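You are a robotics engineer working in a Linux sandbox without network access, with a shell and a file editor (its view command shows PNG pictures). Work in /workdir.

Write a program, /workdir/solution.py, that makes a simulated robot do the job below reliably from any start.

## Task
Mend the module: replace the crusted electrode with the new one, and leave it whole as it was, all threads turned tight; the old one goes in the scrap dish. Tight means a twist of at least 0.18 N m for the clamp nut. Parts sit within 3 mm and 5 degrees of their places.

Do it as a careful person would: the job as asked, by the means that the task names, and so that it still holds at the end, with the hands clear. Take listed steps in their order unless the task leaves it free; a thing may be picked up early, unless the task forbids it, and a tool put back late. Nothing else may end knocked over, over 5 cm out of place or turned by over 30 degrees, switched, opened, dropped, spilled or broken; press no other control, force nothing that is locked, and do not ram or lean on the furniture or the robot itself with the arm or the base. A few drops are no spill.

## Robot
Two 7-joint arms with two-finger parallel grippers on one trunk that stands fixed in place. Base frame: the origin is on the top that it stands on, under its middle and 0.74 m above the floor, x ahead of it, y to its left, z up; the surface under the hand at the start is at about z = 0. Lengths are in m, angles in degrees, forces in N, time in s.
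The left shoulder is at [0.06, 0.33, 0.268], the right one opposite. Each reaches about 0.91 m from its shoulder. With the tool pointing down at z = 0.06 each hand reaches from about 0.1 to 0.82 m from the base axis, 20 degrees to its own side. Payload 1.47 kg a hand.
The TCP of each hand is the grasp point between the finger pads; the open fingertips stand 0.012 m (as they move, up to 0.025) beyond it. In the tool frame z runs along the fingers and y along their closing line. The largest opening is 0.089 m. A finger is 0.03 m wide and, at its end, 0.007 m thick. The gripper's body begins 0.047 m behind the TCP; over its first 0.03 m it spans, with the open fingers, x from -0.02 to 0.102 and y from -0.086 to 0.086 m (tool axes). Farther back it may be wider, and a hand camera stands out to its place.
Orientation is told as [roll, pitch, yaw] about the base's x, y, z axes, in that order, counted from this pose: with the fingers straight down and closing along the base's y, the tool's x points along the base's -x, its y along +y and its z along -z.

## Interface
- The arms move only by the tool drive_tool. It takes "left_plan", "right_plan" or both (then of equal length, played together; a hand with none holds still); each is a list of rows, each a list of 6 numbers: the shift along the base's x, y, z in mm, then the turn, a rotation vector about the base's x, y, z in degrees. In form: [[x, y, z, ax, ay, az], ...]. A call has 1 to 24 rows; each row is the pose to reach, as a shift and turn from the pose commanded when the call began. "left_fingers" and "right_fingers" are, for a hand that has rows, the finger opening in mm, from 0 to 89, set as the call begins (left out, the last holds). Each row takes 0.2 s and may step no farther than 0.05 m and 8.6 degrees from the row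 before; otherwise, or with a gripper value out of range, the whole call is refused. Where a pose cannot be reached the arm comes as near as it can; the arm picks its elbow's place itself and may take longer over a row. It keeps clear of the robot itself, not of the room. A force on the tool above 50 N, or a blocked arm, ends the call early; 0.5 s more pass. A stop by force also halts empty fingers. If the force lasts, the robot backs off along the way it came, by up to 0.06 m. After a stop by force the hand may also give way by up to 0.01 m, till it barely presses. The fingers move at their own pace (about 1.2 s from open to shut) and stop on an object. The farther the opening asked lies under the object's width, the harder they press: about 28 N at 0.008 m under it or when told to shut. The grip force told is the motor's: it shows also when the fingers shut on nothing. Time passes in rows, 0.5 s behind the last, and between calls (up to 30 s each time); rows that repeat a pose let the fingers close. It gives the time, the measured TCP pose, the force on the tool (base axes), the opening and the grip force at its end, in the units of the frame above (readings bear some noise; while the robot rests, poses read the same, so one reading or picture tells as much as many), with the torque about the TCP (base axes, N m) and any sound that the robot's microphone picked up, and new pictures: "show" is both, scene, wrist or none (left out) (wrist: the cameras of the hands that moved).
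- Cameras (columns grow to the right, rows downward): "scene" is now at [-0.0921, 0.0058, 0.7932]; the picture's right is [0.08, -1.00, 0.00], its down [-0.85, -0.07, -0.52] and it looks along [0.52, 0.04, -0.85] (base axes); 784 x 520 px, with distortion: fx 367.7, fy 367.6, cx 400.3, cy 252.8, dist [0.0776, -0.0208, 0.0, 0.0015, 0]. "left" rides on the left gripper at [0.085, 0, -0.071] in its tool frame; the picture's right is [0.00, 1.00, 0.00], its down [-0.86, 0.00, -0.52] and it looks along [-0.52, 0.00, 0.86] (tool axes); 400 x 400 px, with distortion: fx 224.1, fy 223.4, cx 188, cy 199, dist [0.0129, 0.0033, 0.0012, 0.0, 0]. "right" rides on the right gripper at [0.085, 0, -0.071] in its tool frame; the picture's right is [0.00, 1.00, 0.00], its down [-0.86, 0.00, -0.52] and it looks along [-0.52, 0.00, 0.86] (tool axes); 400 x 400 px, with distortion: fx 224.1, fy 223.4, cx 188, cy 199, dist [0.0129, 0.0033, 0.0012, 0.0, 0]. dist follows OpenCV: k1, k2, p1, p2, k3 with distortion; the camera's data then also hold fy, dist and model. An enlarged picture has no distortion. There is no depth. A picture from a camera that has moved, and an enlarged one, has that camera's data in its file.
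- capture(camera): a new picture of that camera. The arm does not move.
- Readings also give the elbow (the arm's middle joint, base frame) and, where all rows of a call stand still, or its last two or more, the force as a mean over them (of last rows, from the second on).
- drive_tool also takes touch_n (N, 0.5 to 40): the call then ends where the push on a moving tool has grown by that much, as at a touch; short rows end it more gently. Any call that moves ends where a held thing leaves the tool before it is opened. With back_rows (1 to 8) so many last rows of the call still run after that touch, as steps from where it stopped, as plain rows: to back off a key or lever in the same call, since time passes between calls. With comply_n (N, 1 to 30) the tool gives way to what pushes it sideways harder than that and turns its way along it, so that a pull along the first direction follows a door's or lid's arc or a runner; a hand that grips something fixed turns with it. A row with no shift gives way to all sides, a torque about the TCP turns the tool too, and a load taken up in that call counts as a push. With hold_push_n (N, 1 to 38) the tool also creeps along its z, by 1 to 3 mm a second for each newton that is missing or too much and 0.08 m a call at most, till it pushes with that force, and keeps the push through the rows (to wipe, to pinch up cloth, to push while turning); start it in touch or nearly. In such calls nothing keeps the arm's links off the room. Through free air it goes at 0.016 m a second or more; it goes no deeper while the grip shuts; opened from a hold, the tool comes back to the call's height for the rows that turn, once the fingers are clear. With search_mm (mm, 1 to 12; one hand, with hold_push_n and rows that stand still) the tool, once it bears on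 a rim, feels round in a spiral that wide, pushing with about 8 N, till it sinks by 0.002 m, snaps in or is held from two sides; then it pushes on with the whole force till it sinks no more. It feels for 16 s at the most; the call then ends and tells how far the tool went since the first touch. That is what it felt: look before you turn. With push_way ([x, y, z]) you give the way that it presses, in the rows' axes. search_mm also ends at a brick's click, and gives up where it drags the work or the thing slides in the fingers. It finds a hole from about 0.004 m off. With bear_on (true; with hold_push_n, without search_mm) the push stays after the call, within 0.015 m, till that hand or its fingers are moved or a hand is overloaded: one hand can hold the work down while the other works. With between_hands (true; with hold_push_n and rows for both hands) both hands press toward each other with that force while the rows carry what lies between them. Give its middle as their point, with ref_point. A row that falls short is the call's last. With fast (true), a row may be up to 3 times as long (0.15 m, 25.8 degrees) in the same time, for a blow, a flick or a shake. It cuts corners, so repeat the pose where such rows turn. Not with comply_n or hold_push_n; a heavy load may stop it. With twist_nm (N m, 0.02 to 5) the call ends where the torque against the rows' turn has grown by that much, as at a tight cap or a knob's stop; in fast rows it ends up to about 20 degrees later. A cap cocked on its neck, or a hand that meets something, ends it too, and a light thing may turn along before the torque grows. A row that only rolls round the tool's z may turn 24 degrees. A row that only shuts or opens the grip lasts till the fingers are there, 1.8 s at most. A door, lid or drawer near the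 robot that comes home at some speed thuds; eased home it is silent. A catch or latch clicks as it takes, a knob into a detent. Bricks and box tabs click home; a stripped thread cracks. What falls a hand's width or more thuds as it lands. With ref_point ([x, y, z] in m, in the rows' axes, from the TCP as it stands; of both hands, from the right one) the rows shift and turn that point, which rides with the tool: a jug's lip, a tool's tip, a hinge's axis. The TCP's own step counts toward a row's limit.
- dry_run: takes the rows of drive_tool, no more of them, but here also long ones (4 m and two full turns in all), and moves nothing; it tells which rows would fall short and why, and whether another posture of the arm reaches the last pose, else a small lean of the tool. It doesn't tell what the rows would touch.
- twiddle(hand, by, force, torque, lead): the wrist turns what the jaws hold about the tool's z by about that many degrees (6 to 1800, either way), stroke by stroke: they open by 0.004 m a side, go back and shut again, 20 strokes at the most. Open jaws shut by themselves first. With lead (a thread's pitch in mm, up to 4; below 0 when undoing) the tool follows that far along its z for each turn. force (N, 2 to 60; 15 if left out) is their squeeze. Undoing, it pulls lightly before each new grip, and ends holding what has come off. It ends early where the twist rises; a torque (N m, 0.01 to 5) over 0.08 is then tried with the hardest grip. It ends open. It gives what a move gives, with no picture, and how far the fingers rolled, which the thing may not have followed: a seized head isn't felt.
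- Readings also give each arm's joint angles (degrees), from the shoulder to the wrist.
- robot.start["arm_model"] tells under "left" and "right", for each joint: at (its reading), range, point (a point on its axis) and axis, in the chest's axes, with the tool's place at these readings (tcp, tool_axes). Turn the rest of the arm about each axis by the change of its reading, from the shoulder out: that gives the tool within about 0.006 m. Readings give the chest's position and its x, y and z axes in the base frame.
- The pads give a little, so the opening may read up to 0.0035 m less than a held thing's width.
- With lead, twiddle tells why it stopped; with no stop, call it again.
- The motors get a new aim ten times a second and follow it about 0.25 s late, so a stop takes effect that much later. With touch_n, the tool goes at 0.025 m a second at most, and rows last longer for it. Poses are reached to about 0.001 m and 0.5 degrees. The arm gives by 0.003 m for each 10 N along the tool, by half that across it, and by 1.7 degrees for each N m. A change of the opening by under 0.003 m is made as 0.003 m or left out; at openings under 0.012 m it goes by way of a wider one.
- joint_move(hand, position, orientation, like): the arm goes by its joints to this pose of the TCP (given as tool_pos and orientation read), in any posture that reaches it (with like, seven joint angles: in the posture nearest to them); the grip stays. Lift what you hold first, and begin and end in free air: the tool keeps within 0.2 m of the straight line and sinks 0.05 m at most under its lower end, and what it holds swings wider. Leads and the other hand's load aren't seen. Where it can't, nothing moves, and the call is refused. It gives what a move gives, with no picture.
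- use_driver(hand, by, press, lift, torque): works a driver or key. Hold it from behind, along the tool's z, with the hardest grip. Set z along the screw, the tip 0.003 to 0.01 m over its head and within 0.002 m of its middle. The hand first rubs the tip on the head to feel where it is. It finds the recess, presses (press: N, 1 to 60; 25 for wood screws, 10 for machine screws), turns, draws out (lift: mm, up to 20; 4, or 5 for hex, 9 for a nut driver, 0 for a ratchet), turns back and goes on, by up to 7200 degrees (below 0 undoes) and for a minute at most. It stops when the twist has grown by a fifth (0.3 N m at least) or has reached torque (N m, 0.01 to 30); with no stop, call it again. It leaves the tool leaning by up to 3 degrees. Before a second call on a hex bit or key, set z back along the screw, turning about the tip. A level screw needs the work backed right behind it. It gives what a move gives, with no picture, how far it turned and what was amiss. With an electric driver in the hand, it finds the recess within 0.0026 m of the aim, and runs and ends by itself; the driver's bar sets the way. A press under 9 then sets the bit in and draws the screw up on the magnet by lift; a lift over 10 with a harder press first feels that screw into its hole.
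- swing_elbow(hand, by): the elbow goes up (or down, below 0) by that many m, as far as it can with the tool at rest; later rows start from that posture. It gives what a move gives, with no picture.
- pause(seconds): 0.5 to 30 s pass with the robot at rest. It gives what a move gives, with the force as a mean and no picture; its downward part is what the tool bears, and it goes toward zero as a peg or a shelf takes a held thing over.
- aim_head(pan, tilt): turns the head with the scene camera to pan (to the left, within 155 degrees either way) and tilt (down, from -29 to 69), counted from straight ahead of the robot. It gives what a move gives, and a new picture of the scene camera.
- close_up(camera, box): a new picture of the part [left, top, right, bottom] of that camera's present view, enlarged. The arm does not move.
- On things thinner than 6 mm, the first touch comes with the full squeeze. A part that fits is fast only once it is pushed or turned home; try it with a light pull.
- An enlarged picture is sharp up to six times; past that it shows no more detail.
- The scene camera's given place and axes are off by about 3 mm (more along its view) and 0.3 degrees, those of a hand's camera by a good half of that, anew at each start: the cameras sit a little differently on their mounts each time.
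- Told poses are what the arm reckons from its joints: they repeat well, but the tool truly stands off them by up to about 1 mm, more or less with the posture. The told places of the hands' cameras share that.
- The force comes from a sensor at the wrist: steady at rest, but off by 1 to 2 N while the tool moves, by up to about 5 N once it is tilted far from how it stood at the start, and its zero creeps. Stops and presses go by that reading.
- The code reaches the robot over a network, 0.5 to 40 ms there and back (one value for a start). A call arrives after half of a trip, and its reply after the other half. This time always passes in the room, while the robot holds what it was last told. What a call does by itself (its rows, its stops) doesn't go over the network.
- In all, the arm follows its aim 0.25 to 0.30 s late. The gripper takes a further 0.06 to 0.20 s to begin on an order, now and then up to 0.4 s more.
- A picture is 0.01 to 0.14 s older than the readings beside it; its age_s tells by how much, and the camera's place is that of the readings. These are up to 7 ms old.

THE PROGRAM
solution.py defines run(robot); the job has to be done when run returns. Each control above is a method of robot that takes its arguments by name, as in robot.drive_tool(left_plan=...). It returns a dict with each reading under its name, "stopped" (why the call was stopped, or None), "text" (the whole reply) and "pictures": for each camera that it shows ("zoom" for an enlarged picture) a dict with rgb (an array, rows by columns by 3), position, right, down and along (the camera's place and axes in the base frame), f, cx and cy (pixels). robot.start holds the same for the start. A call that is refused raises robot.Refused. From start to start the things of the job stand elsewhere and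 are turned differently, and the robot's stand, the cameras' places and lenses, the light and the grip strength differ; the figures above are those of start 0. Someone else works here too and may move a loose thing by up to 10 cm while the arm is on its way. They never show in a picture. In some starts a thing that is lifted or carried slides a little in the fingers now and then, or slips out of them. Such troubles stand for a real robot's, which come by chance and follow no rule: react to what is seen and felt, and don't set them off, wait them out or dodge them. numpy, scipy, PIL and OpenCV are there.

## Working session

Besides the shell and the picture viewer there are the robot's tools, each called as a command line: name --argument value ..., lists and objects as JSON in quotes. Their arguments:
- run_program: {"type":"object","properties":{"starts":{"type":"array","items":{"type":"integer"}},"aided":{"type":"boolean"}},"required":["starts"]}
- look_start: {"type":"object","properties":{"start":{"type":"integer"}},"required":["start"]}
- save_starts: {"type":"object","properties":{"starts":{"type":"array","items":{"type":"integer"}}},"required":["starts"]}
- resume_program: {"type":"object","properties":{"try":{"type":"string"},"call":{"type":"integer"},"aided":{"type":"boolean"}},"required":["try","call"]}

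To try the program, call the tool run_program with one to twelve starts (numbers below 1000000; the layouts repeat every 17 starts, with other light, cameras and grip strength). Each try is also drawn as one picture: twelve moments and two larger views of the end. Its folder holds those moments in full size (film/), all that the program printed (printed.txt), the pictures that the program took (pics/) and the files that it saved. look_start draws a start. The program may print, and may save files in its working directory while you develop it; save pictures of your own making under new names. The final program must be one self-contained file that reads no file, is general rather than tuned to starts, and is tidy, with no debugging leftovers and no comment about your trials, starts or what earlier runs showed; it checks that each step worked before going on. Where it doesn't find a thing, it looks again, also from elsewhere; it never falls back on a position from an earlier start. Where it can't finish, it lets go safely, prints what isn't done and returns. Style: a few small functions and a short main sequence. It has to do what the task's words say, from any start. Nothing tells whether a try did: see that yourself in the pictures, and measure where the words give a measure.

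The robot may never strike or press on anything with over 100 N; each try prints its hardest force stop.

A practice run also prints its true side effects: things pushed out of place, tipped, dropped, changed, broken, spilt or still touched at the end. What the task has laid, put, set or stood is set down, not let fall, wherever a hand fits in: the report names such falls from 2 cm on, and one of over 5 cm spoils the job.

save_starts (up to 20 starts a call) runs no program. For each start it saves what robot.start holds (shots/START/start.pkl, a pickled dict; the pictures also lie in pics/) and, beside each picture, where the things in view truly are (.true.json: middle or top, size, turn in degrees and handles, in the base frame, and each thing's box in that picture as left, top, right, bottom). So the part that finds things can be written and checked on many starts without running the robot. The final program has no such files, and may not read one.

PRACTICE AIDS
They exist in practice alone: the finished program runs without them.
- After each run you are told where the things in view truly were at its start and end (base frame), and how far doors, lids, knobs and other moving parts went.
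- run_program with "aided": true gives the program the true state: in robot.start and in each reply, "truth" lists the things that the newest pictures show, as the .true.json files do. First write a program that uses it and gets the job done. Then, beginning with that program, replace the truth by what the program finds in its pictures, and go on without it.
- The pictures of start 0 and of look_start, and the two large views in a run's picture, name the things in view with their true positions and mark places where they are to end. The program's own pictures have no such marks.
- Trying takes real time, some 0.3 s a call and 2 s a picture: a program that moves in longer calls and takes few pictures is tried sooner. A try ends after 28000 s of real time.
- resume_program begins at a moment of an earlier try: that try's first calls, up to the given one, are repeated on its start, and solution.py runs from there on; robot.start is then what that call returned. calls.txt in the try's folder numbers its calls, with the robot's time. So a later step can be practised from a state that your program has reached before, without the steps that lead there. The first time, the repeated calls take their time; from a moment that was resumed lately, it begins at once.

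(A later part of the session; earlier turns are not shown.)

run_program --starts '[305,310,314,304,418,421,422,420,411,417,409,408]' --aided true

```text
start 305: the program ran to its end; ended at 457 s after 186 calls; force stops 0; side effects: none; picture: runs/023_start305/film.png
truly, at the start (base frame, m): electrode module middle [0.463, -0.09, 0.061], turned 8.0 degrees; sodium electrode middle [0.407, -0.097, 0.076], turned 8.0 degrees; new electrode middle [0.116, -0.159, 0.023], turned -14.0 degrees; chloride electrode middle [0.463, -0.09, 0.076], turned 8.0 degrees; calcium electrode middle [0.491, -0.086, 0.076], turned 8.0 degrees; reference electrode middle [0.518, -0.082, 0.076], turned 8.0 degrees; clamp bar middle [0.463, -0.09, 0.105], turned 8.0 degrees; clamp nut middle [0.376, -0.102, 0.119], turned 8.0 degrees; clamp nut middle [0.55, -0.078, 0.119], turned 8.0 degrees; electrode cover middle [0.463, -0.09, 0.1], turned 8.0 degrees; crusted electrode middle [0.435, -0.094, 0.076], turned 8.0 degrees; dish top [0.677, 0.073, 0.004], turned -32.0 degrees; module leaflet middle [0.343, 0.15, 0.133], turned 13.0 degrees
truly, at the end (base frame, m): electrode module middle [0.463, -0.09, 0.061], turned 8.0 degrees; sodium electrode middle [0.407, -0.097, 0.076], turned 8.0 degrees; new electrode middle [0.116, -0.159, 0.023], turned -14.0 degrees; chloride electrode middle [0.463, -0.09, 0.076], turned 8.0 degrees; calcium electrode middle [0.491, -0.086, 0.076], turned 8.0 degrees; reference electrode middle [0.518, -0.082, 0.076], turned 8.0 degrees; clamp bar middle [0.463, -0.09, 0.105], turned 8.0 degrees; clamp nut middle [0.376, -0.102, 0.119], turned 8.0 degrees; clamp nut middle [0.55, -0.078, 0.119], turned 8.0 degrees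; electrode cover middle [0.463, -0.09, 0.1], turned 8.0 degrees; crusted electrode middle [0.435, -0.094, 0.076], turned 8.0 degrees; dish top [0.677, 0.073, 0.004], turned -32.0 degrees; module leaflet middle [0.343, 0.15, 0.133], turned 13.0 degrees
  51.5 SETBACK the cover does not come with the fingers
 107.8 SETBACK the fingers missed the cover
 169.1 SETBACK the cover does not come with the fingers
 221.0 SETBACK the fingers missed the cover
 281.2 SETBACK the cover does not come with the fingers
 333.8 SETBACK the fingers missed the cover
 393.2 SETBACK the cover does not come with the fingers
 446.9 SETBACK the fingers missed the cover
Stopped because the fingers missed the cover. Not done: take the cover off, take a nut off, take a nut off, take the bar off, find the crusted electrode, scrap the crusted electrode, fit the new electrode, put the bar on, screw a nut tight, screw a nut tight, put the cover on, draw the hands back

start 310: the program ran to its end; ended at 438 s after 175 calls; force stops 0; side effects: none; picture: runs/023_start310/film.png
truly, at the start (base frame, m): electrode module middle [0.209, 0.074, 0.061], turned -142.0 degrees; sodium electrode middle [0.253, 0.108, 0.076], turned -142.0 degrees; chloride electrode middle [0.209, 0.074, 0.076], turned -142.0 degrees; calcium electrode middle [0.187, 0.057, 0.076], turned -142.0 degrees; reference electrode middle [0.164, 0.04, 0.076], turned -142.0 degrees; clamp bar middle [0.209, 0.074, 0.105], turned -142.0 degrees; clamp nut middle [0.279, 0.128, 0.119], turned -142.0 degrees; clamp nut middle [0.139, 0.02, 0.119], turned -142.0 degrees; electrode cover middle [0.209, 0.074, 0.1], turned -142.0 degrees; crusted electrode middle [0.231, 0.091, 0.076], turned -142.0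 degrees; dish top [0.202, -0.192, 0.004], turned -83.0 degrees; module leaflet middle [0.497, 0.09, 0.133], turned -82.0 degrees; scrap dish middle [0.202, -0.192, 0.013], turned -83.0 degrees
truly, at the end (base frame, m): electrode module middle [0.209, 0.074, 0.061], turned -142.0 degrees; sodium electrode middle [0.253, 0.108, 0.076], turned -142.0 degrees; new electrode middle [0.189, 0.37, 0.023], turned -36.0 degrees; chloride electrode middle [0.209, 0.074, 0.076], turned -142.0 degrees; calcium electrode middle [0.187, 0.057, 0.076], turned -142.0 degrees; reference electrode middle [0.164, 0.04, 0.076], turned -142.0 degrees; clamp bar middle [0.209, 0.074, 0.105], turned -142.0 degrees; clamp nut middle [0.279, 0.128, 0.119], turned -142.0 degrees; clamp nut middle [0.139, 0.02, 0.119], turned -142.0 degrees; electrode cover middle [0.209, 0.074, 0.1], turned -142.0 degrees; crusted electrode middle [0.231, 0.091, 0.076], turned -142.0 degrees; dish top [0.202, -0.192, 0.004], turned -83.0 degrees; black electrode plate middle [0.29, -0.427, 0.038], turned -90.0 degrees; module leaflet middle [0.497, 0.09, 0.133], turned -82.0 degrees
  49.5 SETBACK the cover does not come with the fingers
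  99.7 SETBACK the fingers missed the cover
 159.5 SETBACK the cover does not come with the fingers
 210.8 SETBACK the fingers missed the cover
 264.9 SETBACK the fingers missed the cover
 320.7 SETBACK the fingers missed the cover
 374.9 SETBACK the fingers missed the cover
 431.4 SETBACK the fingers missed the cover
Stopped because the fingers missed the cover. Not done: take the cover off, take a nut off, take a nut off, take the bar off, find the crusted electrode, scrap the crusted electrode, fit the new electrode, put the bar on, screw a nut tight, screw a nut tight, put the cover on, draw the hands back

start 314: the program ran to its end; ended at 454 s after 198 calls; force stops 0; side effects: none; picture: runs/023_start314/film.png
truly, at the start (base frame, m): electrode module middle [0.276, 0.19, 0.061], turned -157.0 degrees; sodium electrode middle [0.328, 0.212, 0.076], turned -157.0 degrees; new electrode middle [0.336, 0.394, 0.023], turned -100.0 degrees; chloride electrode middle [0.276, 0.19, 0.076], turned -157.0 degrees; calcium electrode middle [0.251, 0.179, 0.076], turned -157.0 degrees; reference electrode middle [0.225, 0.168, 0.076], turned -157.0 degrees; clamp bar middle [0.276, 0.19, 0.105], turned -157.0 degrees; clamp nut middle [0.357, 0.224, 0.119], turned -157.0 degrees; clamp nut middle [0.196, 0.155, 0.119], turned -157.0 degrees; electrode cover middle [0.276, 0.19, 0.1], turned -157.0 degrees; crusted electrode middle [0.302, 0.201, 0.076], turned -157.0 degrees; dish top [0.144, -0.028, 0.004], turned -158.0 degrees; module leaflet middle [0.466, -0.047, 0.133], turned -146.0 degrees; scrap dish middle [0.144, -0.028, 0.013], turned -158.0 degrees
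truly, at the end (base frame, m): electrode module middle [0.276, 0.19, 0.061], turned -157.0 degrees; sodium electrode middle [0.328, 0.212, 0.076], turned -157.0 degrees; new electrode middle [0.336, 0.394, 0.023], turned -100.0 degrees; chloride electrode middle [0.276, 0.19, 0.076], turned -157.0 degrees; calcium electrode middle [0.251, 0.179, 0.076], turned -157.0 degrees; reference electrode middle [0.225, 0.168, 0.076], turned -157.0 degrees; clamp bar middle [0.276, 0.19, 0.105], turned -157.0 degrees; clamp nut middle [0.357, 0.224, 0.119], turned -157.0 degrees; clamp nut middle [0.196, 0.155, 0.119], turned -157.0 degrees; electrode cover middle [0.276, 0.19, 0.1], turned -157.0 degrees; crusted electrode middle [0.302, 0.201, 0.076], turned -157.0 degrees; dish top [0.144, -0.028, 0.004], turned -158.0 degrees
  50.9 SETBACK the cover does not come with the fingers
 107.0 SETBACK the cover does not come with the fingers
 164.7 SETBACK the cover does not come with the fingers
 213.0 SETBACK the cover has moved
 274.8 SETBACK the cover does not come with the fingers
 332.5 SETBACK the cover does not come with the fingers
 390.2 SETBACK the cover does not come with the fingers
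 448.1 SETBACK the cover does not come with the fingers
Stopped because the cover does not come with the fingers. Not done: take the cover off, take a nut off, take a nut off, take the bar off, find the crusted electrode, scrap the crusted electrode, fit the new electrode, put the bar on, screw a nut tight, screw a nut tight, put the cover on, draw the hands back

start 304: the program ran to its end; ended at 454 s after 174 calls; force stops 0; side effects: none; picture: runs/023_start304/film.png
truly, at the start (base frame, m): electrode module middle [0.416, 0.22, 0.061], turned -91.0 degrees; sodium electrode middle [0.417, 0.276, 0.076], turned -91.0 degrees; new electrode middle [0.481, 0.434, 0.023], turned 67.0 degrees; chloride electrode middle [0.416, 0.22, 0.076], turned -91.0 degrees; calcium electrode middle [0.416, 0.192, 0.076], turned -91.0 degrees; reference electrode middle [0.415, 0.164, 0.076], turned -91.0 degrees; clamp bar middle [0.416, 0.22, 0.105], turned -91.0 degrees; clamp nut middle [0.418, 0.308, 0.119], turned -91.0 degrees; clamp nut middle [0.415, 0.132, 0.119], turned -91.0 degrees; electrode cover middle [0.416, 0.22, 0.1], turned -91.0 degrees; crusted electrode middle [0.417, 0.248, 0.076], turned -91.0 degrees; dish top [0.16, -0.024, 0.004], turned -154.0 degrees; module leaflet middle [0.498, -0.061, 0.133], turned -138.0 degrees; scrap dish middle [0.16, -0.024, 0.013], turned -154.0 degrees
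truly, at the end (base frame, m): electrode module middle [0.416, 0.22, 0.061], turned -91.0 degrees; sodium electrode middle [0.417, 0.276, 0.076], turned -91.0 degrees; new electrode middle [0.481, 0.434, 0.023], turned 67.0 degrees; chloride electrode middle [0.416, 0.22, 0.076], turned -91.0 degrees; calcium electrode middle [0.416, 0.192, 0.076], turned -91.0 degrees; reference electrode middle [0.415, 0.164, 0.076], turned -91.0 degrees; clamp bar middle [0.416, 0.22, 0.105], turned -91.0 degrees; clamp nut middle [0.418, 0.308, 0.119], turned -91.0 degrees; clamp nut middle [0.415, 0.132, 0.119], turned -91.0 degrees; electrode cover middle [0.416, 0.22, 0.1], turned -91.0 degrees; crusted electrode middle [0.417, 0.248, 0.076], turned -91.0 degrees; dish top [0.16, -0.024, 0.004], turned -154.0 degrees
  49.5 SETBACK the cover does not come with the fingers
 103.4 SETBACK the fingers missed the cover
 158.8 SETBACK the fingers missed the cover
 213.3 SETBACK the fingers missed the cover
 272.9 SETBACK the fingers missed the cover
 326.9 SETBACK the fingers missed the cover
 387.3 SETBACK the fingers missed the cover
 445.4 SETBACK the fingers missed the cover
Stopped because the fingers missed the cover. Not done: take the cover off, take a nut off, take a nut off, take the bar off, find the crusted electrode, scrap the crusted electrode, fit the new electrode, put the bar on, screw a nut tight, screw a nut tight, put the cover on, draw the hands back

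start 418: the program ran to its end; ended at 487 s after 219 calls; force stops 0; side effects: none; picture: runs/023_start418/film.png
truly, at the start (base frame, m): electrode module middle [0.237, 0.072, 0.061], turned -127.0 degrees; sodium electrode middle [0.27, 0.117, 0.076], turned -127.0 degrees; new electrode middle [0.01, -0.149, 0.023], turned 4.0 degrees; chloride electrode middle [0.237, 0.072, 0.076], turned -127.0 degrees; calcium electrode middle [0.22, 0.049, 0.076], turned -127.0 degrees; reference electrode middle [0.204, 0.027, 0.076], turned -127.0 degrees; clamp bar middle [0.237, 0.072, 0.105], turned -127.0 degrees; clamp nut middle [0.29, 0.142, 0.119], turned -127.0 degrees; clamp nut middle [0.185, 0.001, 0.119], turned -127.0 degrees; electrode cover middle [0.237, 0.072, 0.1], turned -127.0 degrees; crusted electrode middle [0.254, 0.094, 0.076], turned -127.0 degrees; dish top [0.221, -0.215, 0.004], turned -85.0 degrees; module leaflet middle [0.512, -0.109, 0.133], turned -93.0 degrees; scrap dish middle [0.221, -0.215, 0.013], turned -85.0 degrees
truly, at the end (base frame, m): electrode module middle [0.237, 0.072, 0.061], turned -127.0 degrees; sodium electrode middle [0.27, 0.117, 0.076], turned -127.0 degrees; new electrode middle [0.01, -0.149, 0.023], turned 4.0 degrees; chloride electrode middle [0.237, 0.072, 0.076], turned -127.0 degrees; calcium electrode middle [0.22, 0.049, 0.076], turned -127.0 degrees; reference electrode middle [0.204, 0.027, 0.076], turned -127.0 degrees; clamp bar middle [0.237, 0.072, 0.105], turned -127.0 degrees; clamp nut middle [0.289, 0.142, 0.119], turned -127.0 degrees; clamp nut middle [0.185, 0.001, 0.119], turned -127.0 degrees; electrode cover middle [0.237, 0.072, 0.1], turned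 -127.0 degrees; crusted electrode middle [0.254, 0.094, 0.076], turned -127.0 degrees; dish top [0.221, -0.215, 0.004], turned -85.0 degrees; module leaflet middle [0.512, -0.109, 0.133], turned -93.0 degrees
  54.2 SETBACK the cover does not come with the fingers
 112.2 SETBACK the fingers missed the cover
 174.2 SETBACK the fingers missed the cover
 234.4 SETBACK the fingers missed the cover
 294.7 SETBACK the fingers missed the cover
 359.6 SETBACK the cover does not come with the fingers
 418.5 SETBACK the fingers missed the cover
 482.3 SETBACK the cover does not come with the fingers
Stopped because the cover does not come with the fingers. Not done: take the cover off, take a nut off, take a nut off, take the bar off, find the crusted electrode, scrap the crusted electrode, fit the new electrode, put the bar on, screw a nut tight, screw a nut tight, put the cover on, draw the hands back

start 421: the program ran to its end; ended at 438 s after 145 calls; force stops 0; side effects: none; picture: runs/023_start421/film.png
truly, at the start (base frame, m): electrode module middle [0.534, 0.06, 0.061], turned 168.0 degrees; sodium electrode middle [0.589, 0.048, 0.076], turned 168.0 degrees; new electrode middle [0.854, 0.133, 0.023], turned 51.0 degrees; chloride electrode middle [0.534, 0.06, 0.076], turned 168.0 degrees; calcium electrode middle [0.507, 0.066, 0.076], turned 168.0 degrees; reference electrode middle [0.479, 0.072, 0.076], turned 168.0 degrees; clamp bar middle [0.534, 0.06, 0.105], turned 168.0 degrees; clamp nut middle [0.62, 0.041, 0.119], turned 168.0 degrees; clamp nut middle [0.448, 0.079, 0.119], turned 168.0 degrees; electrode cover middle [0.534, 0.06, 0.1], turned 168.0 degrees; crusted electrode middle [0.561, 0.054, 0.076], turned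 168.0 degrees; dish top [0.282, 0.16, 0.004], turned -94.0 degrees; module leaflet middle [0.574, -0.183, 0.133], turned 177.0 degrees; scrap dish middle [0.282, 0.16, 0.013], turned -94.0 degrees
truly, at the end (base frame, m): electrode module middle [0.534, 0.06, 0.061], turned 168.0 degrees; sodium electrode middle [0.589, 0.048, 0.076], turned 168.0 degrees; new electrode middle [0.854, 0.133, 0.023], turned 51.0 degrees; chloride electrode middle [0.534, 0.06, 0.076], turned 168.0 degrees; calcium electrode middle [0.507, 0.066, 0.076], turned 168.0 degrees; reference electrode middle [0.479, 0.072, 0.076], turned 168.0 degrees; clamp bar middle [0.534, 0.06, 0.105], turned 168.0 degrees; clamp nut middle [0.62, 0.041, 0.119], turned 168.0 degrees; clamp nut middle [0.448, 0.079, 0.119], turned 168.0 degrees; electrode cover middle [0.534, 0.06, 0.1], turned 168.0 degrees; crusted electrode middle [0.561, 0.054, 0.076], turned 168.0 degrees; dish top [0.282, 0.16, 0.004], turned -94.0 degrees; module leaflet middle [0.574, -0.183, 0.133], turned 177.0 degrees
  60.1 SETBACK the cover does not come with the fingers
 102.0 SETBACK the cover is not where it was
 148.6 SETBACK the cover is not where it was
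 194.5 SETBACK the cover is not where it was
 261.8 SETBACK the cover does not come with the fingers
 309.0 SETBACK the cover has moved
 376.4 SETBACK the cover does not come with the fingers
 432.2 SETBACK the fingers missed the cover
Stopped because the fingers missed the cover. Not done: take the cover off, take a nut off, take a nut off, take the bar off, find the crusted electrode, scrap the crusted electrode, fit the new electrode, put the bar on, screw a nut tight, screw a nut tight, put the cover on, draw the hands back

start 422: the program ran to its end; ended at 431 s after 161 calls; force stops 0; side effects: none; picture: runs/023_start422/film.png
truly, at the start (base frame, m): electrode module middle [0.475, 0.149, 0.061], turned -156.0 degrees; sodium electrode middle [0.526, 0.172, 0.076], turned -156.0 degrees; new electrode middle [0.849, -0.05, 0.023], turned -171.0 degrees; chloride electrode middle [0.475, 0.149, 0.076], turned -156.0 degrees; calcium electrode middle [0.45, 0.137, 0.076], turned -156.0 degrees; reference electrode middle [0.424, 0.126, 0.076], turned -156.0 degrees; clamp bar middle [0.475, 0.149, 0.105], turned -156.0 degrees; clamp nut middle [0.555, 0.185, 0.119], turned -156.0 degrees; clamp nut middle [0.395, 0.113, 0.119], turned -156.0 degrees; electrode cover middle [0.475, 0.149, 0.1], turned -156.0 degrees; crusted electrode middle [0.501, 0.16, 0.076], turned -156.0 degrees; dish top [0.161, 0.047, 0.004], turned 174.0 degrees; module leaflet middle [0.445, -0.264, 0.133], turned -162.0 degrees; scrap dish middle [0.161, 0.047, 0.013], turned 174.0 degrees
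truly, at the end (base frame, m): electrode module middle [0.475, 0.149, 0.061], turned -156.0 degrees; sodium electrode middle [0.526, 0.172, 0.076], turned -156.0 degrees; new electrode middle [0.849, -0.05, 0.023], turned -171.0 degrees; chloride electrode middle [0.475, 0.149, 0.076], turned -156.0 degrees; calcium electrode middle [0.45, 0.137, 0.076], turned -156.0 degrees; reference electrode middle [0.424, 0.126, 0.076], turned -156.0 degrees; clamp bar middle [0.475, 0.149, 0.105], turned -156.0 degrees; clamp nut middle [0.555, 0.185, 0.119], turned -156.0 degrees; clamp nut middle [0.395, 0.113, 0.119], turned -156.0 degrees; electrode cover middle [0.475, 0.149, 0.1], turned -156.0 degrees; crusted electrode middle [0.501, 0.16, 0.076], turned -156.0 degrees; dish top [0.161, 0.047, 0.004], turned 174.0 degrees; module leaflet middle [0.445, -0.264, 0.133], turned -162.0 degrees
  55.6 SETBACK the cover does not come with the fingers
 112.8 SETBACK the cover does not come with the fingers
 168.9 SETBACK the cover does not come with the fingers
 211.6 SETBACK the cover is not where it was
 273.5 SETBACK the cover does not come with the fingers
 316.1 SETBACK the cover is not where it was
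 376.0 SETBACK the cover does not come with the fingers
 424.1 SETBACK the cover has moved
Stopped because the cover has moved. Not done: take the cover off, take a nut off, take a nut off, take the bar off, find the crusted electrode, scrap the crusted electrode, fit the new electrode, put the bar on, screw a nut tight, screw a nut tight, put the cover on, draw the hands back

start 420: the program ran to its end; ended at 455 s after 186 calls; force stops 0; side effects: none; picture: runs/023_start420/film.png
truly, at the start (base frame, m): electrode module middle [0.171, -0.092, 0.061], turned -88.0 degrees; sodium electrode middle [0.169, -0.036, 0.076], turned -88.0 degrees; new electrode middle [0.182, 0.113, 0.023], turned 97.0 degrees; chloride electrode middle [0.171, -0.092, 0.076], turned -88.0 degrees; calcium electrode middle [0.172, -0.12, 0.076], turned -88.0 degrees; reference electrode middle [0.173, -0.148, 0.076], turned -88.0 degrees; clamp bar middle [0.171, -0.092, 0.105], turned -88.0 degrees; clamp nut middle [0.168, -0.004, 0.119], turned -88.0 degrees; clamp nut middle [0.174, -0.18, 0.119], turned -88.0 degrees; electrode cover middle [0.171, -0.092, 0.1], turned -88.0 degrees; crusted electrode middle [0.17, -0.064, 0.076], turned -88.0 degrees; dish top [0.289, -0.304, 0.004], turned 137.0 degrees; module leaflet middle [0.548, -0.325, 0.133], turned -70.0 degrees; black electrode plate middle [0.34, -0.777, 0.038], turned -90.0 degrees; scrap dish middle [0.289, -0.304, 0.013], turned 137.0 degrees
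truly, at the end (base frame, m): electrode module middle [0.171, -0.092, 0.061], turned -88.0 degrees; sodium electrode middle [0.169, -0.036, 0.076], turned -88.0 degrees; new electrode middle [0.182, 0.113, 0.023], turned 97.0 degrees; chloride electrode middle [0.171, -0.092, 0.076], turned -88.0 degrees; calcium electrode middle [0.172, -0.12, 0.076], turned -88.0 degrees; reference electrode middle [0.173, -0.148, 0.076], turned -88.0 degrees; clamp bar middle [0.171, -0.092, 0.105], turned -88.0 degrees; clamp nut middle [0.168, -0.004, 0.119], turned -88.0 degrees; clamp nut middle [0.174, -0.18, 0.119], turned -88.0 degrees; electrode cover middle [0.171, -0.092, 0.1], turned -88.0 degrees; crusted electrode middle [0.17, -0.064, 0.076], turned -88.0 degrees; dish top [0.289, -0.304, 0.004], turned 137.0 degrees; module leaflet middle [0.548, -0.325, 0.133], turned -70.0 degrees; scrap dish middle [0.289, -0.304, 0.013], turned 137.0 degrees
  50.8 SETBACK the cover does not come with the fingers
 108.2 SETBACK the cover does not come with the fingers
 166.3 SETBACK the cover does not come with the fingers
 223.7 SETBACK the cover does not come with the fingers
 263.5 SETBACK the cover is not where it was
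 330.6 SETBACK the cover does not come with the fingers
 390.2 SETBACK the cover does not come with the fingers
 450.0 SETBACK the cover does not come with the fingers
Stopped because the cover does not come with the fingers. Not done: take the cover off, take a nut off, take a nut off, take the bar off, find the crusted electrode, scrap the crusted electrode, fit the new electrode, put the bar on, screw a nut tight, screw a nut tight, put the cover on, draw the hands back

start 411: the program ran to its end; ended at 454 s after 181 calls; force stops 0; side effects: none; picture: runs/023_start411/film.png
truly, at the start (base frame, m): electrode module middle [0.585, -0.004, 0.061], turned 148.0 degrees; sodium electrode middle [0.632, -0.034, 0.076], turned 148.0 degrees; new electrode middle [0.745, 0.125, 0.023], turned -98.0 degrees; chloride electrode middle [0.585, -0.004, 0.076], turned 148.0 degrees; calcium electrode middle [0.561, 0.011, 0.076], turned 148.0 degrees; reference electrode middle [0.538, 0.026, 0.076], turned 148.0 degrees; clamp bar middle [0.585, -0.004, 0.105], turned 148.0 degrees; clamp nut middle [0.659, -0.051, 0.119], turned 148.0 degrees; clamp nut middle [0.51, 0.043, 0.119], turned 148.0 degrees; electrode cover middle [0.585, -0.004, 0.1], turned 148.0 degrees; crusted electrode middle [0.608, -0.019, 0.076], turned 148.0 degrees; dish top [0.295, 0.094, 0.004], turned -69.0 degrees; module leaflet middle [0.546, -0.279, 0.133], turned -169.0 degrees; scrap dish middle [0.295, 0.094, 0.013], turned -69.0 degrees
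truly, at the end (base frame, m): electrode module middle [0.585, -0.004, 0.061], turned 148.0 degrees; sodium electrode middle [0.632, -0.034, 0.076], turned 148.0 degrees; new electrode middle [0.745, 0.125, 0.023], turned -98.0 degrees; chloride electrode middle [0.585, -0.004, 0.076], turned 148.0 degrees; calcium electrode middle [0.561, 0.011, 0.076], turned 148.0 degrees; reference electrode middle [0.538, 0.026, 0.076], turned 148.0 degrees; clamp bar middle [0.585, -0.004, 0.105], turned 148.0 degrees; clamp nut middle [0.659, -0.051, 0.119], turned 148.0 degrees; clamp nut middle [0.51, 0.043, 0.119], turned 148.0 degrees; electrode cover middle [0.585, -0.004, 0.1], turned 148.0 degrees; crusted electrode middle [0.608, -0.019, 0.076], turned 148.0 degrees; dish top [0.295, 0.094, 0.004], turned -69.0 degrees; module leaflet middle [0.546, -0.279, 0.133], turned -169.0 degrees
  55.3 SETBACK the cover does not come with the fingers
 110.8 SETBACK the cover does not come with the fingers
 164.1 SETBACK the fingers missed the cover
 216.3 SETBACK the cover has moved
 278.5 SETBACK the cover does not come with the fingers
 336.8 SETBACK the cover does not come with the fingers
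 392.5 SETBACK the cover does not come with the fingers
 448.3 SETBACK the cover does not come with the fingers
Stopped because the cover does not come with the fingers. Not done: take the cover off, take a nut off, take a nut off, take the bar off, find the crusted electrode, scrap the crusted electrode, fit the new electrode, put the bar on, screw a nut tight, screw a nut tight, put the cover on, draw the hands back

start 417: the program ran to its end; ended at 442 s after 178 calls; force stops 0; side effects: none; picture: runs/023_start417/film.png
truly, at the start (base frame, m): electrode module middle [0.279, 0.176, 0.061], turned -102.0 degrees; sodium electrode middle [0.291, 0.231, 0.076], turned -102.0 degrees; new electrode middle [0.18, 0.341, 0.023], turned -168.0 degrees; chloride electrode middle [0.279, 0.176, 0.076], turned -102.0 degrees; calcium electrode middle [0.273, 0.148, 0.076], turned -102.0 degrees; reference electrode middle [0.268, 0.121, 0.076], turned -102.0 degrees; clamp bar middle [0.279, 0.176, 0.105], turned -102.0 degrees; clamp nut middle [0.298, 0.262, 0.119], turned -102.0 degrees; clamp nut middle [0.261, 0.09, 0.119], turned -102.0 degrees; electrode cover middle [0.279, 0.176, 0.1], turned -102.0 degrees; crusted electrode middle [0.285, 0.203, 0.076], turned -102.0 degrees; dish top [0.226, -0.174, 0.004], turned -119.0 degrees; module leaflet middle [0.515, 0.025, 0.133], turned -97.0 degrees; scrap dish middle [0.226, -0.174, 0.013], turned -119.0 degrees
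truly, at the end (base frame, m): electrode module middle [0.279, 0.176, 0.061], turned -102.0 degrees; sodium electrode middle [0.291, 0.231, 0.076], turned -102.0 degrees; new electrode middle [0.18, 0.341, 0.023], turned -168.0 degrees; chloride electrode middle [0.279, 0.176, 0.076], turned -102.0 degrees; calcium electrode middle [0.273, 0.148, 0.076], turned -102.0 degrees; reference electrode middle [0.268, 0.121, 0.076], turned -102.0 degrees; clamp bar middle [0.279, 0.176, 0.105], turned -102.0 degrees; clamp nut middle [0.298, 0.262, 0.119], turned -102.0 degrees; clamp nut middle [0.261, 0.09, 0.119], turned -102.0 degrees; electrode cover middle [0.279, 0.176, 0.1], turned -102.0 degrees; crusted electrode middle [0.285, 0.203, 0.076], turned -102.0 degrees; dish top [0.226, -0.174, 0.004], turned -119.0 degrees
  47.5 SETBACK the cover does not come with the fingers
 101.2 SETBACK the fingers missed the cover
 157.4 SETBACK the fingers missed the cover
 211.7 SETBACK the fingers missed the cover
 268.2 SETBACK the fingers missed the cover
 324.5 SETBACK the fingers missed the cover
 378.5 SETBACK the fingers missed the cover
 435.1 SETBACK the fingers missed the cover
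Stopped because the fingers missed the cover. Not done: take the cover off, take a nut off, take a nut off, take the bar off, find the crusted electrode, scrap the crusted electrode, fit the new electrode, put the bar on, screw a nut tight, screw a nut tight, put the cover on, draw the hands back

start 409: the program ran to its end; ended at 450 s after 182 calls; force stops 0; side effects: none; picture: runs/023_start409/film.png
truly, at the start (base frame, m): electrode module middle [0.6, -0.156, 0.061], turned 110.0 degrees; sodium electrode middle [0.62, -0.208, 0.076], turned 110.0 degrees; new electrode middle [0.609, -0.346, 0.023], turned 44.0 degrees; chloride electrode middle [0.6, -0.156, 0.076], turned 110.0 degrees; calcium electrode middle [0.591, -0.129, 0.076], turned 110.0 degrees; reference electrode middle [0.581, -0.103, 0.076], turned 110.0 degrees; clamp bar middle [0.6, -0.155, 0.105], turned 110.0 degrees; clamp nut middle [0.631, -0.238, 0.119], turned 110.0 degrees; clamp nut middle [0.57, -0.073, 0.119], turned 110.0 degrees; electrode cover middle [0.6, -0.156, 0.1], turned 110.0 degrees; crusted electrode middle [0.61, -0.182, 0.076], turned 110.0 degrees; dish top [0.556, 0.083, 0.004], turned -12.0 degrees; module leaflet middle [0.416, -0.205, 0.133], turned 92.0 degrees; scrap dish middle [0.556, 0.083, 0.013], turned -12.0 degrees
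truly, at the end (base frame, m): electrode module middle [0.6, -0.156, 0.061], turned 110.0 degrees; sodium electrode middle [0.62, -0.208, 0.076], turned 110.0 degrees; new electrode middle [0.609, -0.346, 0.023], turned 44.0 degrees; chloride electrode middle [0.6, -0.156, 0.076], turned 110.0 degrees; calcium electrode middle [0.591, -0.129, 0.076], turned 110.0 degrees; reference electrode middle [0.581, -0.103, 0.076], turned 110.0 degrees; clamp bar middle [0.6, -0.156, 0.105], turned 110.0 degrees; clamp nut middle [0.631, -0.238, 0.119], turned 110.0 degrees; clamp nut middle [0.57, -0.073, 0.119], turned 110.0 degrees; electrode cover middle [0.6, -0.156, 0.1], turned 110.0 degrees; crusted electrode middle [0.61, -0.182, 0.076], turned 110.0 degrees; dish top [0.556, 0.083, 0.004], turned -12.0 degrees; module leaflet middle [0.416, -0.205, 0.133], turned 92.0 degrees
  53.1 SETBACK the cover does not come with the fingers
 106.3 SETBACK the fingers missed the cover
 163.1 SETBACK the fingers missed the cover
 219.8 SETBACK the fingers missed the cover
 279.3 SETBACK the cover does not come with the fingers
 330.3 SETBACK the fingers missed the cover
 385.4 SETBACK the fingers missed the cover
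 440.3 SETBACK the fingers missed the cover
Stopped because the fingers missed the cover. Not done: take the cover off, take a nut off, take a nut off, take the bar off, find the crusted electrode, scrap the crusted electrode, fit the new electrode, put the bar on, screw a nut tight, screw a nut tight, put the cover on, draw the hands back

start 408: the program ran to its end; ended at 469 s after 189 calls; force stops 0; side effects: none; picture: runs/023_start408/film.png
truly, at the start (base frame, m): electrode module middle [0.478, -0.039, 0.061], turned 167.0 degrees; sodium electrode middle [0.533, -0.051, 0.076], turned 167.0 degrees; new electrode middle [0.732, 0.093, 0.023], turned -27.0 degrees; chloride electrode middle [0.478, -0.039, 0.076], turned 167.0 degrees; calcium electrode middle [0.451, -0.033, 0.076], turned 167.0 degrees; reference electrode middle [0.424, -0.027, 0.076], turned 167.0 degrees; clamp bar middle [0.478, -0.039, 0.105], turned 167.0 degrees; clamp nut middle [0.564, -0.058, 0.119], turned 167.0 degrees; clamp nut middle [0.392, -0.02, 0.119], turned 167.0 degrees; electrode cover middle [0.478, -0.039, 0.1], turned 167.0 degrees; crusted electrode middle [0.506, -0.045, 0.076], turned 167.0 degrees; dish top [0.226, -0.074, 0.004], turned 142.0 degrees; module leaflet middle [0.558, -0.283, 0.133], turned -166.0 degrees; scrap dish middle [0.226, -0.074, 0.013], turned 142.0 degrees
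truly, at the end (base frame, m): electrode module middle [0.478, -0.039, 0.061], turned 167.0 degrees; sodium electrode middle [0.533, -0.051, 0.076], turned 167.0 degrees; new electrode middle [0.732, 0.093, 0.023], turned -27.0 degrees; chloride electrode middle [0.478, -0.039, 0.076], turned 167.0 degrees; calcium electrode middle [0.451, -0.033, 0.076], turned 167.0 degrees; reference electrode middle [0.424, -0.027, 0.076], turned 167.0 degrees; clamp bar middle [0.478, -0.039, 0.105], turned 167.0 degrees; clamp nut middle [0.564, -0.058, 0.119], turned 167.0 degrees; clamp nut middle [0.392, -0.02, 0.119], turned 167.0 degrees; electrode cover middle [0.478, -0.039, 0.1], turned 167.0 degrees; crusted electrode middle [0.506, -0.045, 0.076], turned 167.0 degrees; dish top [0.226, -0.074, 0.004], turned 142.0 degrees; module leaflet middle [0.558, -0.283, 0.133], turned -166.0 degrees
  57.4 SETBACK the cover does not come with the fingers
 114.5 SETBACK the cover does not come with the fingers
 171.6 SETBACK the cover does not come with the fingers
 230.9 SETBACK the cover does not come with the fingers
 276.2 SETBACK the cover has moved
 342.5 SETBACK the cover does not come with the fingers
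 402.0 SETBACK the cover does not come with the fingers
 460.0 SETBACK the cover does not come with the fingers
Stopped because the cover does not come with the fingers. Not done: take the cover off, take a nut off, take a nut off, take the bar off, find the crusted electrode, scrap the crusted electrode, fit the new electrode, put the bar on, screw a nut tight, screw a nut tight, put the cover on, draw the hands back
```

```bash
cd /workdir; head -42 runs/023_start408/log.txt | cut -c1-190; sed -n 8,40p runs/023_start304/log.txt | cut -c1-190; ls runs/023_start408/pics | head -30 | tr '\n' ' '
```

```text
   0.0 == find the parts
  13.0 sweep module ['0.83 0.475 -0.043', '0.83 0.475 -0.043', '0.82 0.479 -0.037', '0.82 0.479 -0.037']
  13.0 sweep dish ['0.83 0.220 -0.082', '0.83 0.220 -0.082', '0.79 0.228 -0.074', '0.79 0.228 -0.074', '0.71 0.224 -0.071', '0.71 0.224 -0.071']
  13.0 sweep new electrode ['0.93 0.727 0.092', '0.93 0.727 0.092', '0.86 0.727 0.092', '0.86 0.727 0.092', '0.81 0.735 0.095', '0.81 0.735 0.095']
  13.0 worker left [[-1.0, 0.0, 0.26], [-0.16, -0.99, 0.68], [0.42, -0.91, 1.07], [0.87, -0.48, 1.29], [1.0, -0.0, 1.27]]
  13.0 == measure the module
  37.9 calibrate [0.84 0.7  0.93 0.74] (1.5 -1.0 0.6 | 0.1 0.1 0.0) truth err -0.5 0.4 yaw 0.5 z 0.061/0.026 tilt 0/0
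  37.9 == take the cover off
  44.2 locate module 0.88 (0.4 0.0 -0.0 | -0.0 0.0 -0.0) truth err -0.0 0.4 yaw 0.5 z 0.061/0.025 tilt 0/0
  44.2 take cover left lean 0 tilt 0
  46.6 locate module 0.9 (0.0 -0.3 -0.0 | -0.0 0.0 0.0) truth err 0.0 0.2 yaw 0.5 z 0.061/0.025 tilt 0/0
  49.7    settle (-0.1 0.4 -0.7 | -0.1 0.1 -0.0)
  50.5    settle (-0.0 0.1 -0.3 | -0.1 0.0 -0.0)
  52.0 gap cover 0.0139 28.2 [-0.3  2.8  0.5]
  52.0 hold cover 0.45 (0.7 -0.0 0.0 | -0.0 -0.0 0.3) knob [ 0.1 -0.  16.6]
  57.4 SETBACK the cover does not come with the fingers
  66.1 inspect cover [{'centre': [0.478, -0.039, 0.1], 'yaw': 167.0, 'tilt': 0}]
  66.1     0.72 [ 0.478 -0.039  0.046] seated tilt 0 truth err 0.0 0.1 yaw 0.5 z 0.100/0.101 tilt 0/0
  66.1     0.62 [ 0.477 -0.038  0.044]  tilt 0 truth err -0.4 0.4 yaw 0.4 z 0.100/0.099 tilt 0/0
  66.1     0.27 [ 0.484 -0.161  0.073]  tilt 90 truth err 16.2 -76.7 yaw 0.2 z 0.100/0.073 tilt 0/90
  66.1     0.16 [ 0.483 -0.161  0.066]  tilt 92 truth err 15.1 -76.7 yaw 70.8 z 0.100/0.065 tilt 0/92
  66.1     0.72 [ 0.478 -0.039  0.046] seated tilt 0 truth err 0.0 0.1 yaw 0.5 z 0.100/0.101 tilt 0/0
 102.3 locate module 0.89 (-0.1 0.4 -0.0 | -0.0 0.0 -0.0) truth err -0.1 0.5 yaw 0.5 z 0.061/0.025 tilt 0/0
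 102.3 take cover left lean 0 tilt 0
 104.7 locate module 0.91 (-0.0 -0.1 -0.0 | -0.0 0.0 -0.0) truth err -0.1 0.4 yaw 0.5 z 0.061/0.025 tilt 0/0
 107.7    settle (-0.2 0.2 -0.4 | 0.1 -0.0 -0.1)
 109.0 gap cover 0.0139 28.3 [0.1 0.5 0.2]
 109.0 hold cover 0.43 (0.3 -0.2 -0.0 | -0.0 -0.0 0.2) knob [-0.  -0.  17.6]
 114.5 SETBACK the cover does not come with the fingers
 123.2 inspect cover [{'centre': [0.478, -0.039, 0.1], 'yaw': 167.0, 'tilt': 0}]
 123.2     0.65 [ 0.478 -0.039  0.046] seated tilt 0 truth err -0.1 0.3 yaw 0.5 z 0.100/0.101 tilt 0/0
 123.2     0.62 [ 0.478 -0.039  0.045]  tilt 0 truth err -0.3 0.3 yaw 0.5 z 0.100/0.099 tilt 0/0
 123.2     0.27 [ 0.488 -0.161  0.073]  tilt 90 truth err 20.1 -77.4 yaw -8.8 z 0.100/0.073 tilt 0/90
 123.2     0.21 [ 0.462 -0.124  0.13 ]  tilt 93 truth err -6.5 -40.0 yaw 26.1 z 0.100/0.127 tilt 0/93
 123.2     0.65 [ 0.478 -0.039  0.046] seated tilt 0 truth err -0.1 0.3 yaw 0.5 z 0.100/0.101 tilt 0/0
 159.4 locate module 0.89 (0.0 0.2 -0.0 | -0.0 0.0 -0.0) truth err -0.0 0.6 yaw 0.5 z 0.061/0.025 tilt 0/0
 159.4 take cover left lean 0 tilt 0
 161.6 locate module 0.9 (0.1 -0.6 -0.0 | -0.0 0.0 0.1) truth err 0.0 0.0 yaw 0.5 z 0.061/0.025 tilt 0/0
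 164.8    settle (-0.1 0.2 -0.7 | 0.0 0.1 0.1)
 166.3 gap cover 0.0139 27.9 [ 0.3  0.5 -0.1]
 166.3 hold cover 0.29 (0.8 -0.2 0.0 | -0.0 -0.0 0.7) knob [ 0.   0.  16.3]
 171.6 SETBACK the cover does not come with the fingers
  33.7 == take the cover off
  35.0 locate module 0.93 (-0.1 0.0 -0.0 | 0.0 -0.0 0.1) truth err -0.0 0.2 yaw -0.1 z 0.061/0.025 tilt 0/0
  35.0 take cover left lean 0 tilt 0
  37.4 locate module 0.95 (0.0 -0.0 -0.0 | 0.0 -0.0 0.0) truth err 0.0 0.2 yaw -0.1 z 0.061/0.025 tilt 0/0
  40.5    settle (-0.4 0.1 0.2 | 0.0 0.2 -0.1)
  41.2    settle (-0.4 0.1 0.5 | 0.0 0.1 -0.1)
  42.0    settle (0.2 -0.1 0.3 | 0.0 0.1 0.4)
  44.2 gap cover 0.014 27.7 [0.5 0.  0.2]
  44.2 hold cover 0.47 (1.0 0.2 0.0 | -0.0 -0.0 0.1) knob [ 0.1 -0.  17. ]
  49.5 SETBACK the cover does not come with the fingers
  62.3 inspect cover [{'centre': [0.416, 0.22, 0.1], 'yaw': -91.0, 'tilt': 0}]
  62.3     0.72 [0.416 0.22  0.045]  tilt 0 truth err -0.1 0.3 yaw -0.2 z 0.100/0.100 tilt 0/0
  62.3     0.72 [0.416 0.22  0.045]  tilt 0 truth err -0.1 0.3 yaw -0.2 z 0.100/0.100 tilt 0/0
  62.3     0.66 [0.416 0.22  0.044]  tilt 0 truth err -0.1 0.1 yaw -0.2 z 0.100/0.099 tilt 0/0
  62.3     0.66 [0.416 0.22  0.044]  tilt 0 truth err -0.1 0.1 yaw -0.2 z 0.100/0.099 tilt 0/0
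  62.3     0.57 [0.416 0.22  0.046] seated tilt 0 truth err -0.0 0.2 yaw -0.2 z 0.100/0.101 tilt 0/0
  93.2 locate cover 0.82 (-0.4 -0.2 -0.0 | -0.0 -0.0 0.1) truth err -0.4 0.1 yaw -0.1 z 0.100/0.100 tilt 0/0
  93.2 take cover left lean 0 tilt 0
  95.8 locate cover 0.78 (-0.1 0.0 -0.0 | -0.0 -0.0 -0.1) truth err -0.5 0.1 yaw -0.2 z 0.100/0.100 tilt 0/0
 101.3    settle (-0.0 -0.1 -1.2 | 0.0 -0.1 -0.1)
 102.0    settle (-0.1 0.1 0.1 | 0.0 -0.1 -0.1)
 103.4 gap cover 0.0215 28.1 [2.4 1.3 0.3]
 103.4 SETBACK the fingers missed the cover
 119.6 inspect cover [{'centre': [0.416, 0.22, 0.1], 'yaw': -91.0, 'tilt': 0}]
 119.6     0.67 [0.416 0.22  0.045]  tilt 0 truth err -0.2 0.3 yaw -0.2 z 0.100/0.100 tilt 0/0
 119.6     0.67 [0.416 0.22  0.045]  tilt 0 truth err -0.2 0.3 yaw -0.2 z 0.100/0.100 tilt 0/0
 119.6     0.67 [0.416 0.22  0.044]  tilt 0 truth err -0.1 0.2 yaw -0.2 z 0.100/0.099 tilt 0/0
 119.6     0.67 [0.416 0.22  0.044]  tilt 0 truth err -0.1 0.2 yaw -0.2 z 0.100/0.099 tilt 0/0
 119.6     0.57 [0.416 0.22  0.046] seated tilt 0 truth err -0.1 0.2 yaw -0.1 z 0.100/0.101 tilt 0/0
 150.5 locate cover 0.83 (-0.2 -0.3 -0.0 | 0.0 -0.0 -0.0) truth err -0.3 -0.1 yaw -0.2 z 0.100/0.100 tilt 0/0
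 150.5 take cover left lean 0 tilt 0
 152.6 locate cover 0.78 (-0.2 0.1 -0.0 | -0.0 -0.0 0.1) truth err -0.5 0.0 yaw -0.2 z 0.100/0.100 tilt 0/0
 157.5    settle (-0.2 -0.3 0.4 | 0.2 0.1 0.2)
000_left.json 000_left.png 000_right.json 000_right.png 000_scene.json 000_scene.png 007_scene.json 007_scene.png 008_left.json 008_left.png 009_right.json 009_right.png 012_left.json 012_left.png 014_left.json 014_left.png 016_left.json 016_left.png 019_left.json 019_left.png 022_left.json 022_left.png 025_left.json 025_left.png 031_left.json 031_left.png 039_left.json 039_left.png 042_left.json 042_left.png 
```

```bash
cd /workdir; sed -n 20,36p runs/023_start408/calls.txt | cut -c1-330; grep -h "hold" runs/021_start30[23]/log.txt | cut -c1-120 | head -24; cat dev/mont.py; python3 dev/mont.py runs/023_start408/pics/025_left.png runs/023_start408/pics/031_left.png 2>&1 | tail -1
```

```text
20 46.6 s capture
21 47.4 s drive_tool
22 49.7 s drive_tool
23 50.5 s drive_tool
24 52.0 s drive_tool
25 52.0 s capture
26 53.4 s drive_tool
27 54.1 s drive_tool
28 55.3 s drive_tool
29 56.7 s drive_tool
30 57.4 s drive_tool
31 58.7 s joint_move
32 58.7 s capture
33 61.2 s joint_move
34 61.2 s capture
35 63.6 s joint_move
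36 63.6 s capture
  55.4 hold cover [0.46 0.3  0.52] (0.3 0.8 -0.0 | -0.0 0.0 0.2) (-1.1 0.0 -0.2 | -0.2 -0.3 -0.0)
 167.3 hold nut [1.] (-0.9 0.0 0.0 | 0.0 0.0 1.3) (-0.0 0.0 -0.0 | -0.2 0.2 0.0)
 291.0 hold nut [1.] (-2.7 0.1 -0.0 | -0.0 -0.0 1.0) (0.0 0.0 -0.0 | 0.4 -0.4 0.0)
 328.4 hold bar [0.69 0.58 0.87] (-0.5 0.3 0.0 | -0.0 0.0 -0.1) (-0.0 -0.0 0.2 | 0.0 0.1 0.0)
 365.8 hold crusted electrode [0.77] (0.3 0.2 0.0 | 0.0 -0.0 0.3) (-0.2 0.0 -0.3 | 0.0 0.0 0.0)
 408.9 hold new electrode [0.86] (1.6 0.2 1.0 | 0.5 0.0 -0.8) (-0.6 -0.0 0.1 | 0.2 -0.0 0.1)
 450.6 hold new electrode [0.85] (0.5 -0.1 0.0 | -0.0 0.0 0.8) (-0.4 0.0 0.5 | -0.1 -0.1 -0.0)
 458.2 hold new electrode [0.91] (-0.0 0.2 -0.4 | 0.0 -0.0 -0.0) (0.1 -0.1 0.5 | -0.1 -0.1 0.8)
 538.9 hold new electrode [1.] (0.1 0.3 0.0 | 0.0 -0.0 -0.2) (-0.3 0.0 -0.0 | 0.0 -0.1 -0.0)
 544.4 hold new electrode [1.] (-0.1 0.0 0.7 | -0.0 -0.0 0.0) (-0.1 0.3 -0.0 | 0.0 -0.1 -0.2)
 581.9 hold bar [0.67 1.   0.83] (0.8 0.3 0.0 | 0.0 0.0 -0.0) (0.2 0.0 -0.2 | 0.2 -0.2 0.0)
 590.7 hold bar [1.   0.98 0.85] (-0.1 0.3 0.7 | -0.0 -0.0 0.0) (1.0 0.3 -0.2 | 0.2 -0.2 -0.0)
 627.3 hold nut [1.] (-0.2 0.3 -0.0 | 0.0 -0.0 0.2) (-0.1 0.0 0.3 | 0.0 0.0 0.0)
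 634.4 hold nut [1.] (0.1 0.3 -0.0 | 0.0 -0.0 0.0) (-0.2 0.3 0.3 | 0.0 -0.0 0.2)
 780.7 hold nut [1.] (-1.1 0.3 -0.0 | -0.0 -0.0 0.3) (0.2 -0.0 0.4 | 0.0 0.0 0.0)
 788.6 hold nut [1.] (0.1 -0.1 -0.1 | -0.0 -0.0 -0.0) (-0.9 0.3 0.4 | -0.0 -0.0 0.3)
 928.9 hold cover [0.56 0.5  0.71] (-0.1 0.3 0.0 | -0.0 -0.0 -0.0) (1.2 0.0 1.0 | 0.0 0.2 0.0)
 937.3 hold cover [0.62 0.4  0.58] (-0.4 -0.2 4.3 | 0.0 -0.0 0.1) (1.1 0.3 1.0 | -0.0 0.2 -0.0)
  52.9 hold cover [0.39 0.2  0.43] (1.0 0.2 0.0 | -0.0 0.0 0.2) (-0.0 0.0 -0.6 | -0.1 -0.1 -0.0)
 177.9 hold nut [1.] (-0.6 -0.3 -0.0 | -0.0 -0.0 0.2) (-0.0 0.0 0.0 | 0.1 -0.0 0.0)
 297.8 hold nut [1.] (0.2 -0.1 -0.0 | 0.0 -0.0 3.1) (0.0 0.0 -0.0 | 0.2 0.1 -0.0)
 331.2 hold bar [0.79 0.47 0.93] (0.8 -0.2 -0.0 | 0.0 -0.0 0.0) (0.6 0.0 0.7 | 0.1 0.1 -0.0)
 369.5 hold crusted electrode [0.64] (0.5 -0.2 -0.0 | 0.0 0.0 0.6) (0.7 -0.0 -0.3 | 0.0 0.3 0.0)
 416.5 hold new electrode [0.57] (2.0 -1.1 2.0 | 0.4 -0.0 -0.4) (-0.6 -0.0 0.4 | -0.1 -0.0 -0.2)
import sys,glob
from PIL import Image, ImageDraw
fs=sys.argv[2:]; n=int(sys.argv[1])
ims=[Image.open(f).convert('RGB') for f in fs]
w=max(i.width for i in ims); h=max(i.height for i in ims)
W=Image.new('RGB',(w*n,h*((len(ims)+n-1)//n)))
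for i,(f,im) in enumerate(zip(fs,ims)):
    ImageDraw.Draw(im).text((3,3),f.split('/')[-1],fill=(255,0,255))
    W.paste(im,((i%n)*w,(i//n)*h))
W.save('/tmp/m.png')
ValueError: invalid literal for int() with base 10: 'runs/023_start408/pics/025_left.png'
```

```bash
cd /workdir; cat > solution.py <<'EOF'
def run(robot):
    for k in range(8):
        r=robot.drive_tool(left_plan=[[0,0,0.75,0,0,0],[0,0,1.5,0,0,0]])
        print(r['left_tool_pos'],r['left_contact_force'],r['stopped'])
    r=robot.drive_tool(left_plan=[[0,0,4,0,0,0],[0,0,8,0,0,0]],touch_n=10); print(r['text'][:500])
EOF
```

```text
(no output)
```

resume_program --try "023_start408" --call 25

```text
start 408: the program ran to its end; ended at 61 s after 9 calls; force stops 0; side effects: em cover is still touched; picture: runs/024_start408/film.png
truly, at the start (base frame, m): electrode module middle [0.478, -0.039, 0.061], turned 167.0 degrees; sodium electrode middle [0.533, -0.051, 0.076], turned 167.0 degrees; new electrode middle [0.732, 0.093, 0.023], turned -27.0 degrees; chloride electrode middle [0.478, -0.039, 0.076], turned 167.0 degrees; calcium electrode middle [0.451, -0.033, 0.076], turned 167.0 degrees; reference electrode middle [0.424, -0.027, 0.076], turned 167.0 degrees; clamp bar middle [0.478, -0.039, 0.105], turned 167.0 degrees; clamp nut middle [0.564, -0.058, 0.119], turned 167.0 degrees; clamp nut middle [0.392, -0.02, 0.119], turned 167.0 degrees; electrode cover middle [0.478, -0.039, 0.1], turned 167.0 degrees; crusted electrode middle [0.506, -0.045, 0.076], turned 167.0 degrees; dish top [0.226, -0.074, 0.004], turned 142.0 degrees; module leaflet middle [0.558, -0.283, 0.133], turned -166.0 degrees; scrap dish middle [0.226, -0.074, 0.013], turned 142.0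 degrees
truly, at the end (base frame, m): electrode module middle [0.478, -0.039, 0.061], turned 167.0 degrees; sodium electrode middle [0.533, -0.051, 0.076], turned 167.0 degrees; new electrode middle [0.732, 0.093, 0.023], turned -27.0 degrees; chloride electrode middle [0.478, -0.039, 0.076], turned 167.0 degrees; calcium electrode middle [0.451, -0.033, 0.076], turned 167.0 degrees; reference electrode middle [0.424, -0.027, 0.076], turned 167.0 degrees; clamp bar middle [0.478, -0.039, 0.105], turned 167.0 degrees; clamp nut middle [0.564, -0.058, 0.119], turned 167.0 degrees; clamp nut middle [0.392, -0.02, 0.119], turned 167.0 degrees; electrode cover middle [0.478, -0.04, 0.12], turned 167.0 degrees; crusted electrode middle [0.506, -0.045, 0.076], turned 167.0 degrees; dish top [0.226, -0.074, 0.004], turned 142.0 degrees; module leaflet middle [0.558, -0.283, 0.133], turned -166.0 degrees; scrap dish middle [0.226, -0.074, 0.013], turned 142.0 degrees
[0.4781, -0.0384, 0.1647] [0.0, 2.5, -1.1] None
[0.4781, -0.0384, 0.1647] [1.2, 2.5, -6.1] None
[0.4781, -0.0384, 0.1647] [2.1, 1.7, -7.9] None
[0.4781, -0.0384, 0.1647] [3.4, 0.6, -11.4] None
[0.4781, -0.0384, 0.1647] [4.2, -0.1, -12.9] None
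[0.4781, -0.0384, 0.1647] [5.6, -1.6, -16.1] None
[0.4781, -0.0391, 0.1759] [-0.1, 0.4, -1.8] None
[0.4782, -0.0385, 0.1763] [0.1, -0.1, -2.1] None
time: 60.7
left_tool_pos: [0.4778, -0.0397, 0.1847]
left_orientation: [-0.1, 0.0, -12.5]
left_contact_force: [0.3, 0.1, -2.2]
left_wrist_torque: [-0.01, 0.04, 0.0]
left_finger_gap: 0.0139
left_grasp_force: 28.3
left_joint angles: [37.9, 18.8, 4.0, 100.0, -1.3, 61.1, -150.2]
left_elbow: [0.1709, 0.239, 0.5288]
right_tool_pos: [0.3598, -0.3, 0.4498]
right_orientation: [-0.2, 0.1, 90.1]
right_contact_force: [-0.2, 0.3, 0.4]
right_wrist_torque: [-0.05, -0.03, -0.01]
right_finger_gap: 0.0887
right_gr
```

```bash
cd /workdir; cat > solution.py <<'EOF'
def run(robot):
    def go(dz,n=2,**k):
        r=robot.drive_tool(left_plan=[[0,0,dz*(i+1)/n,0,0,0] for i in range(n)],**k)
        print(dz,r['left_tool_pos'][2],r['left_contact_force'],r['stopped'],[l for l in r['text'].splitlines() if 'sound' in l or 'click' in l or 'heard' in l])
    go(20,8)
    go(-18,8,touch_n=3)
    for k in range(3): go(-1.5)
    for k in range(5): go(2)
    go(-8,4,touch_n=3)
    for k in range(7): go(-2)
    go(10,4)
    for k in range(8): go(2)
EOF
```

```text
(no output)
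```

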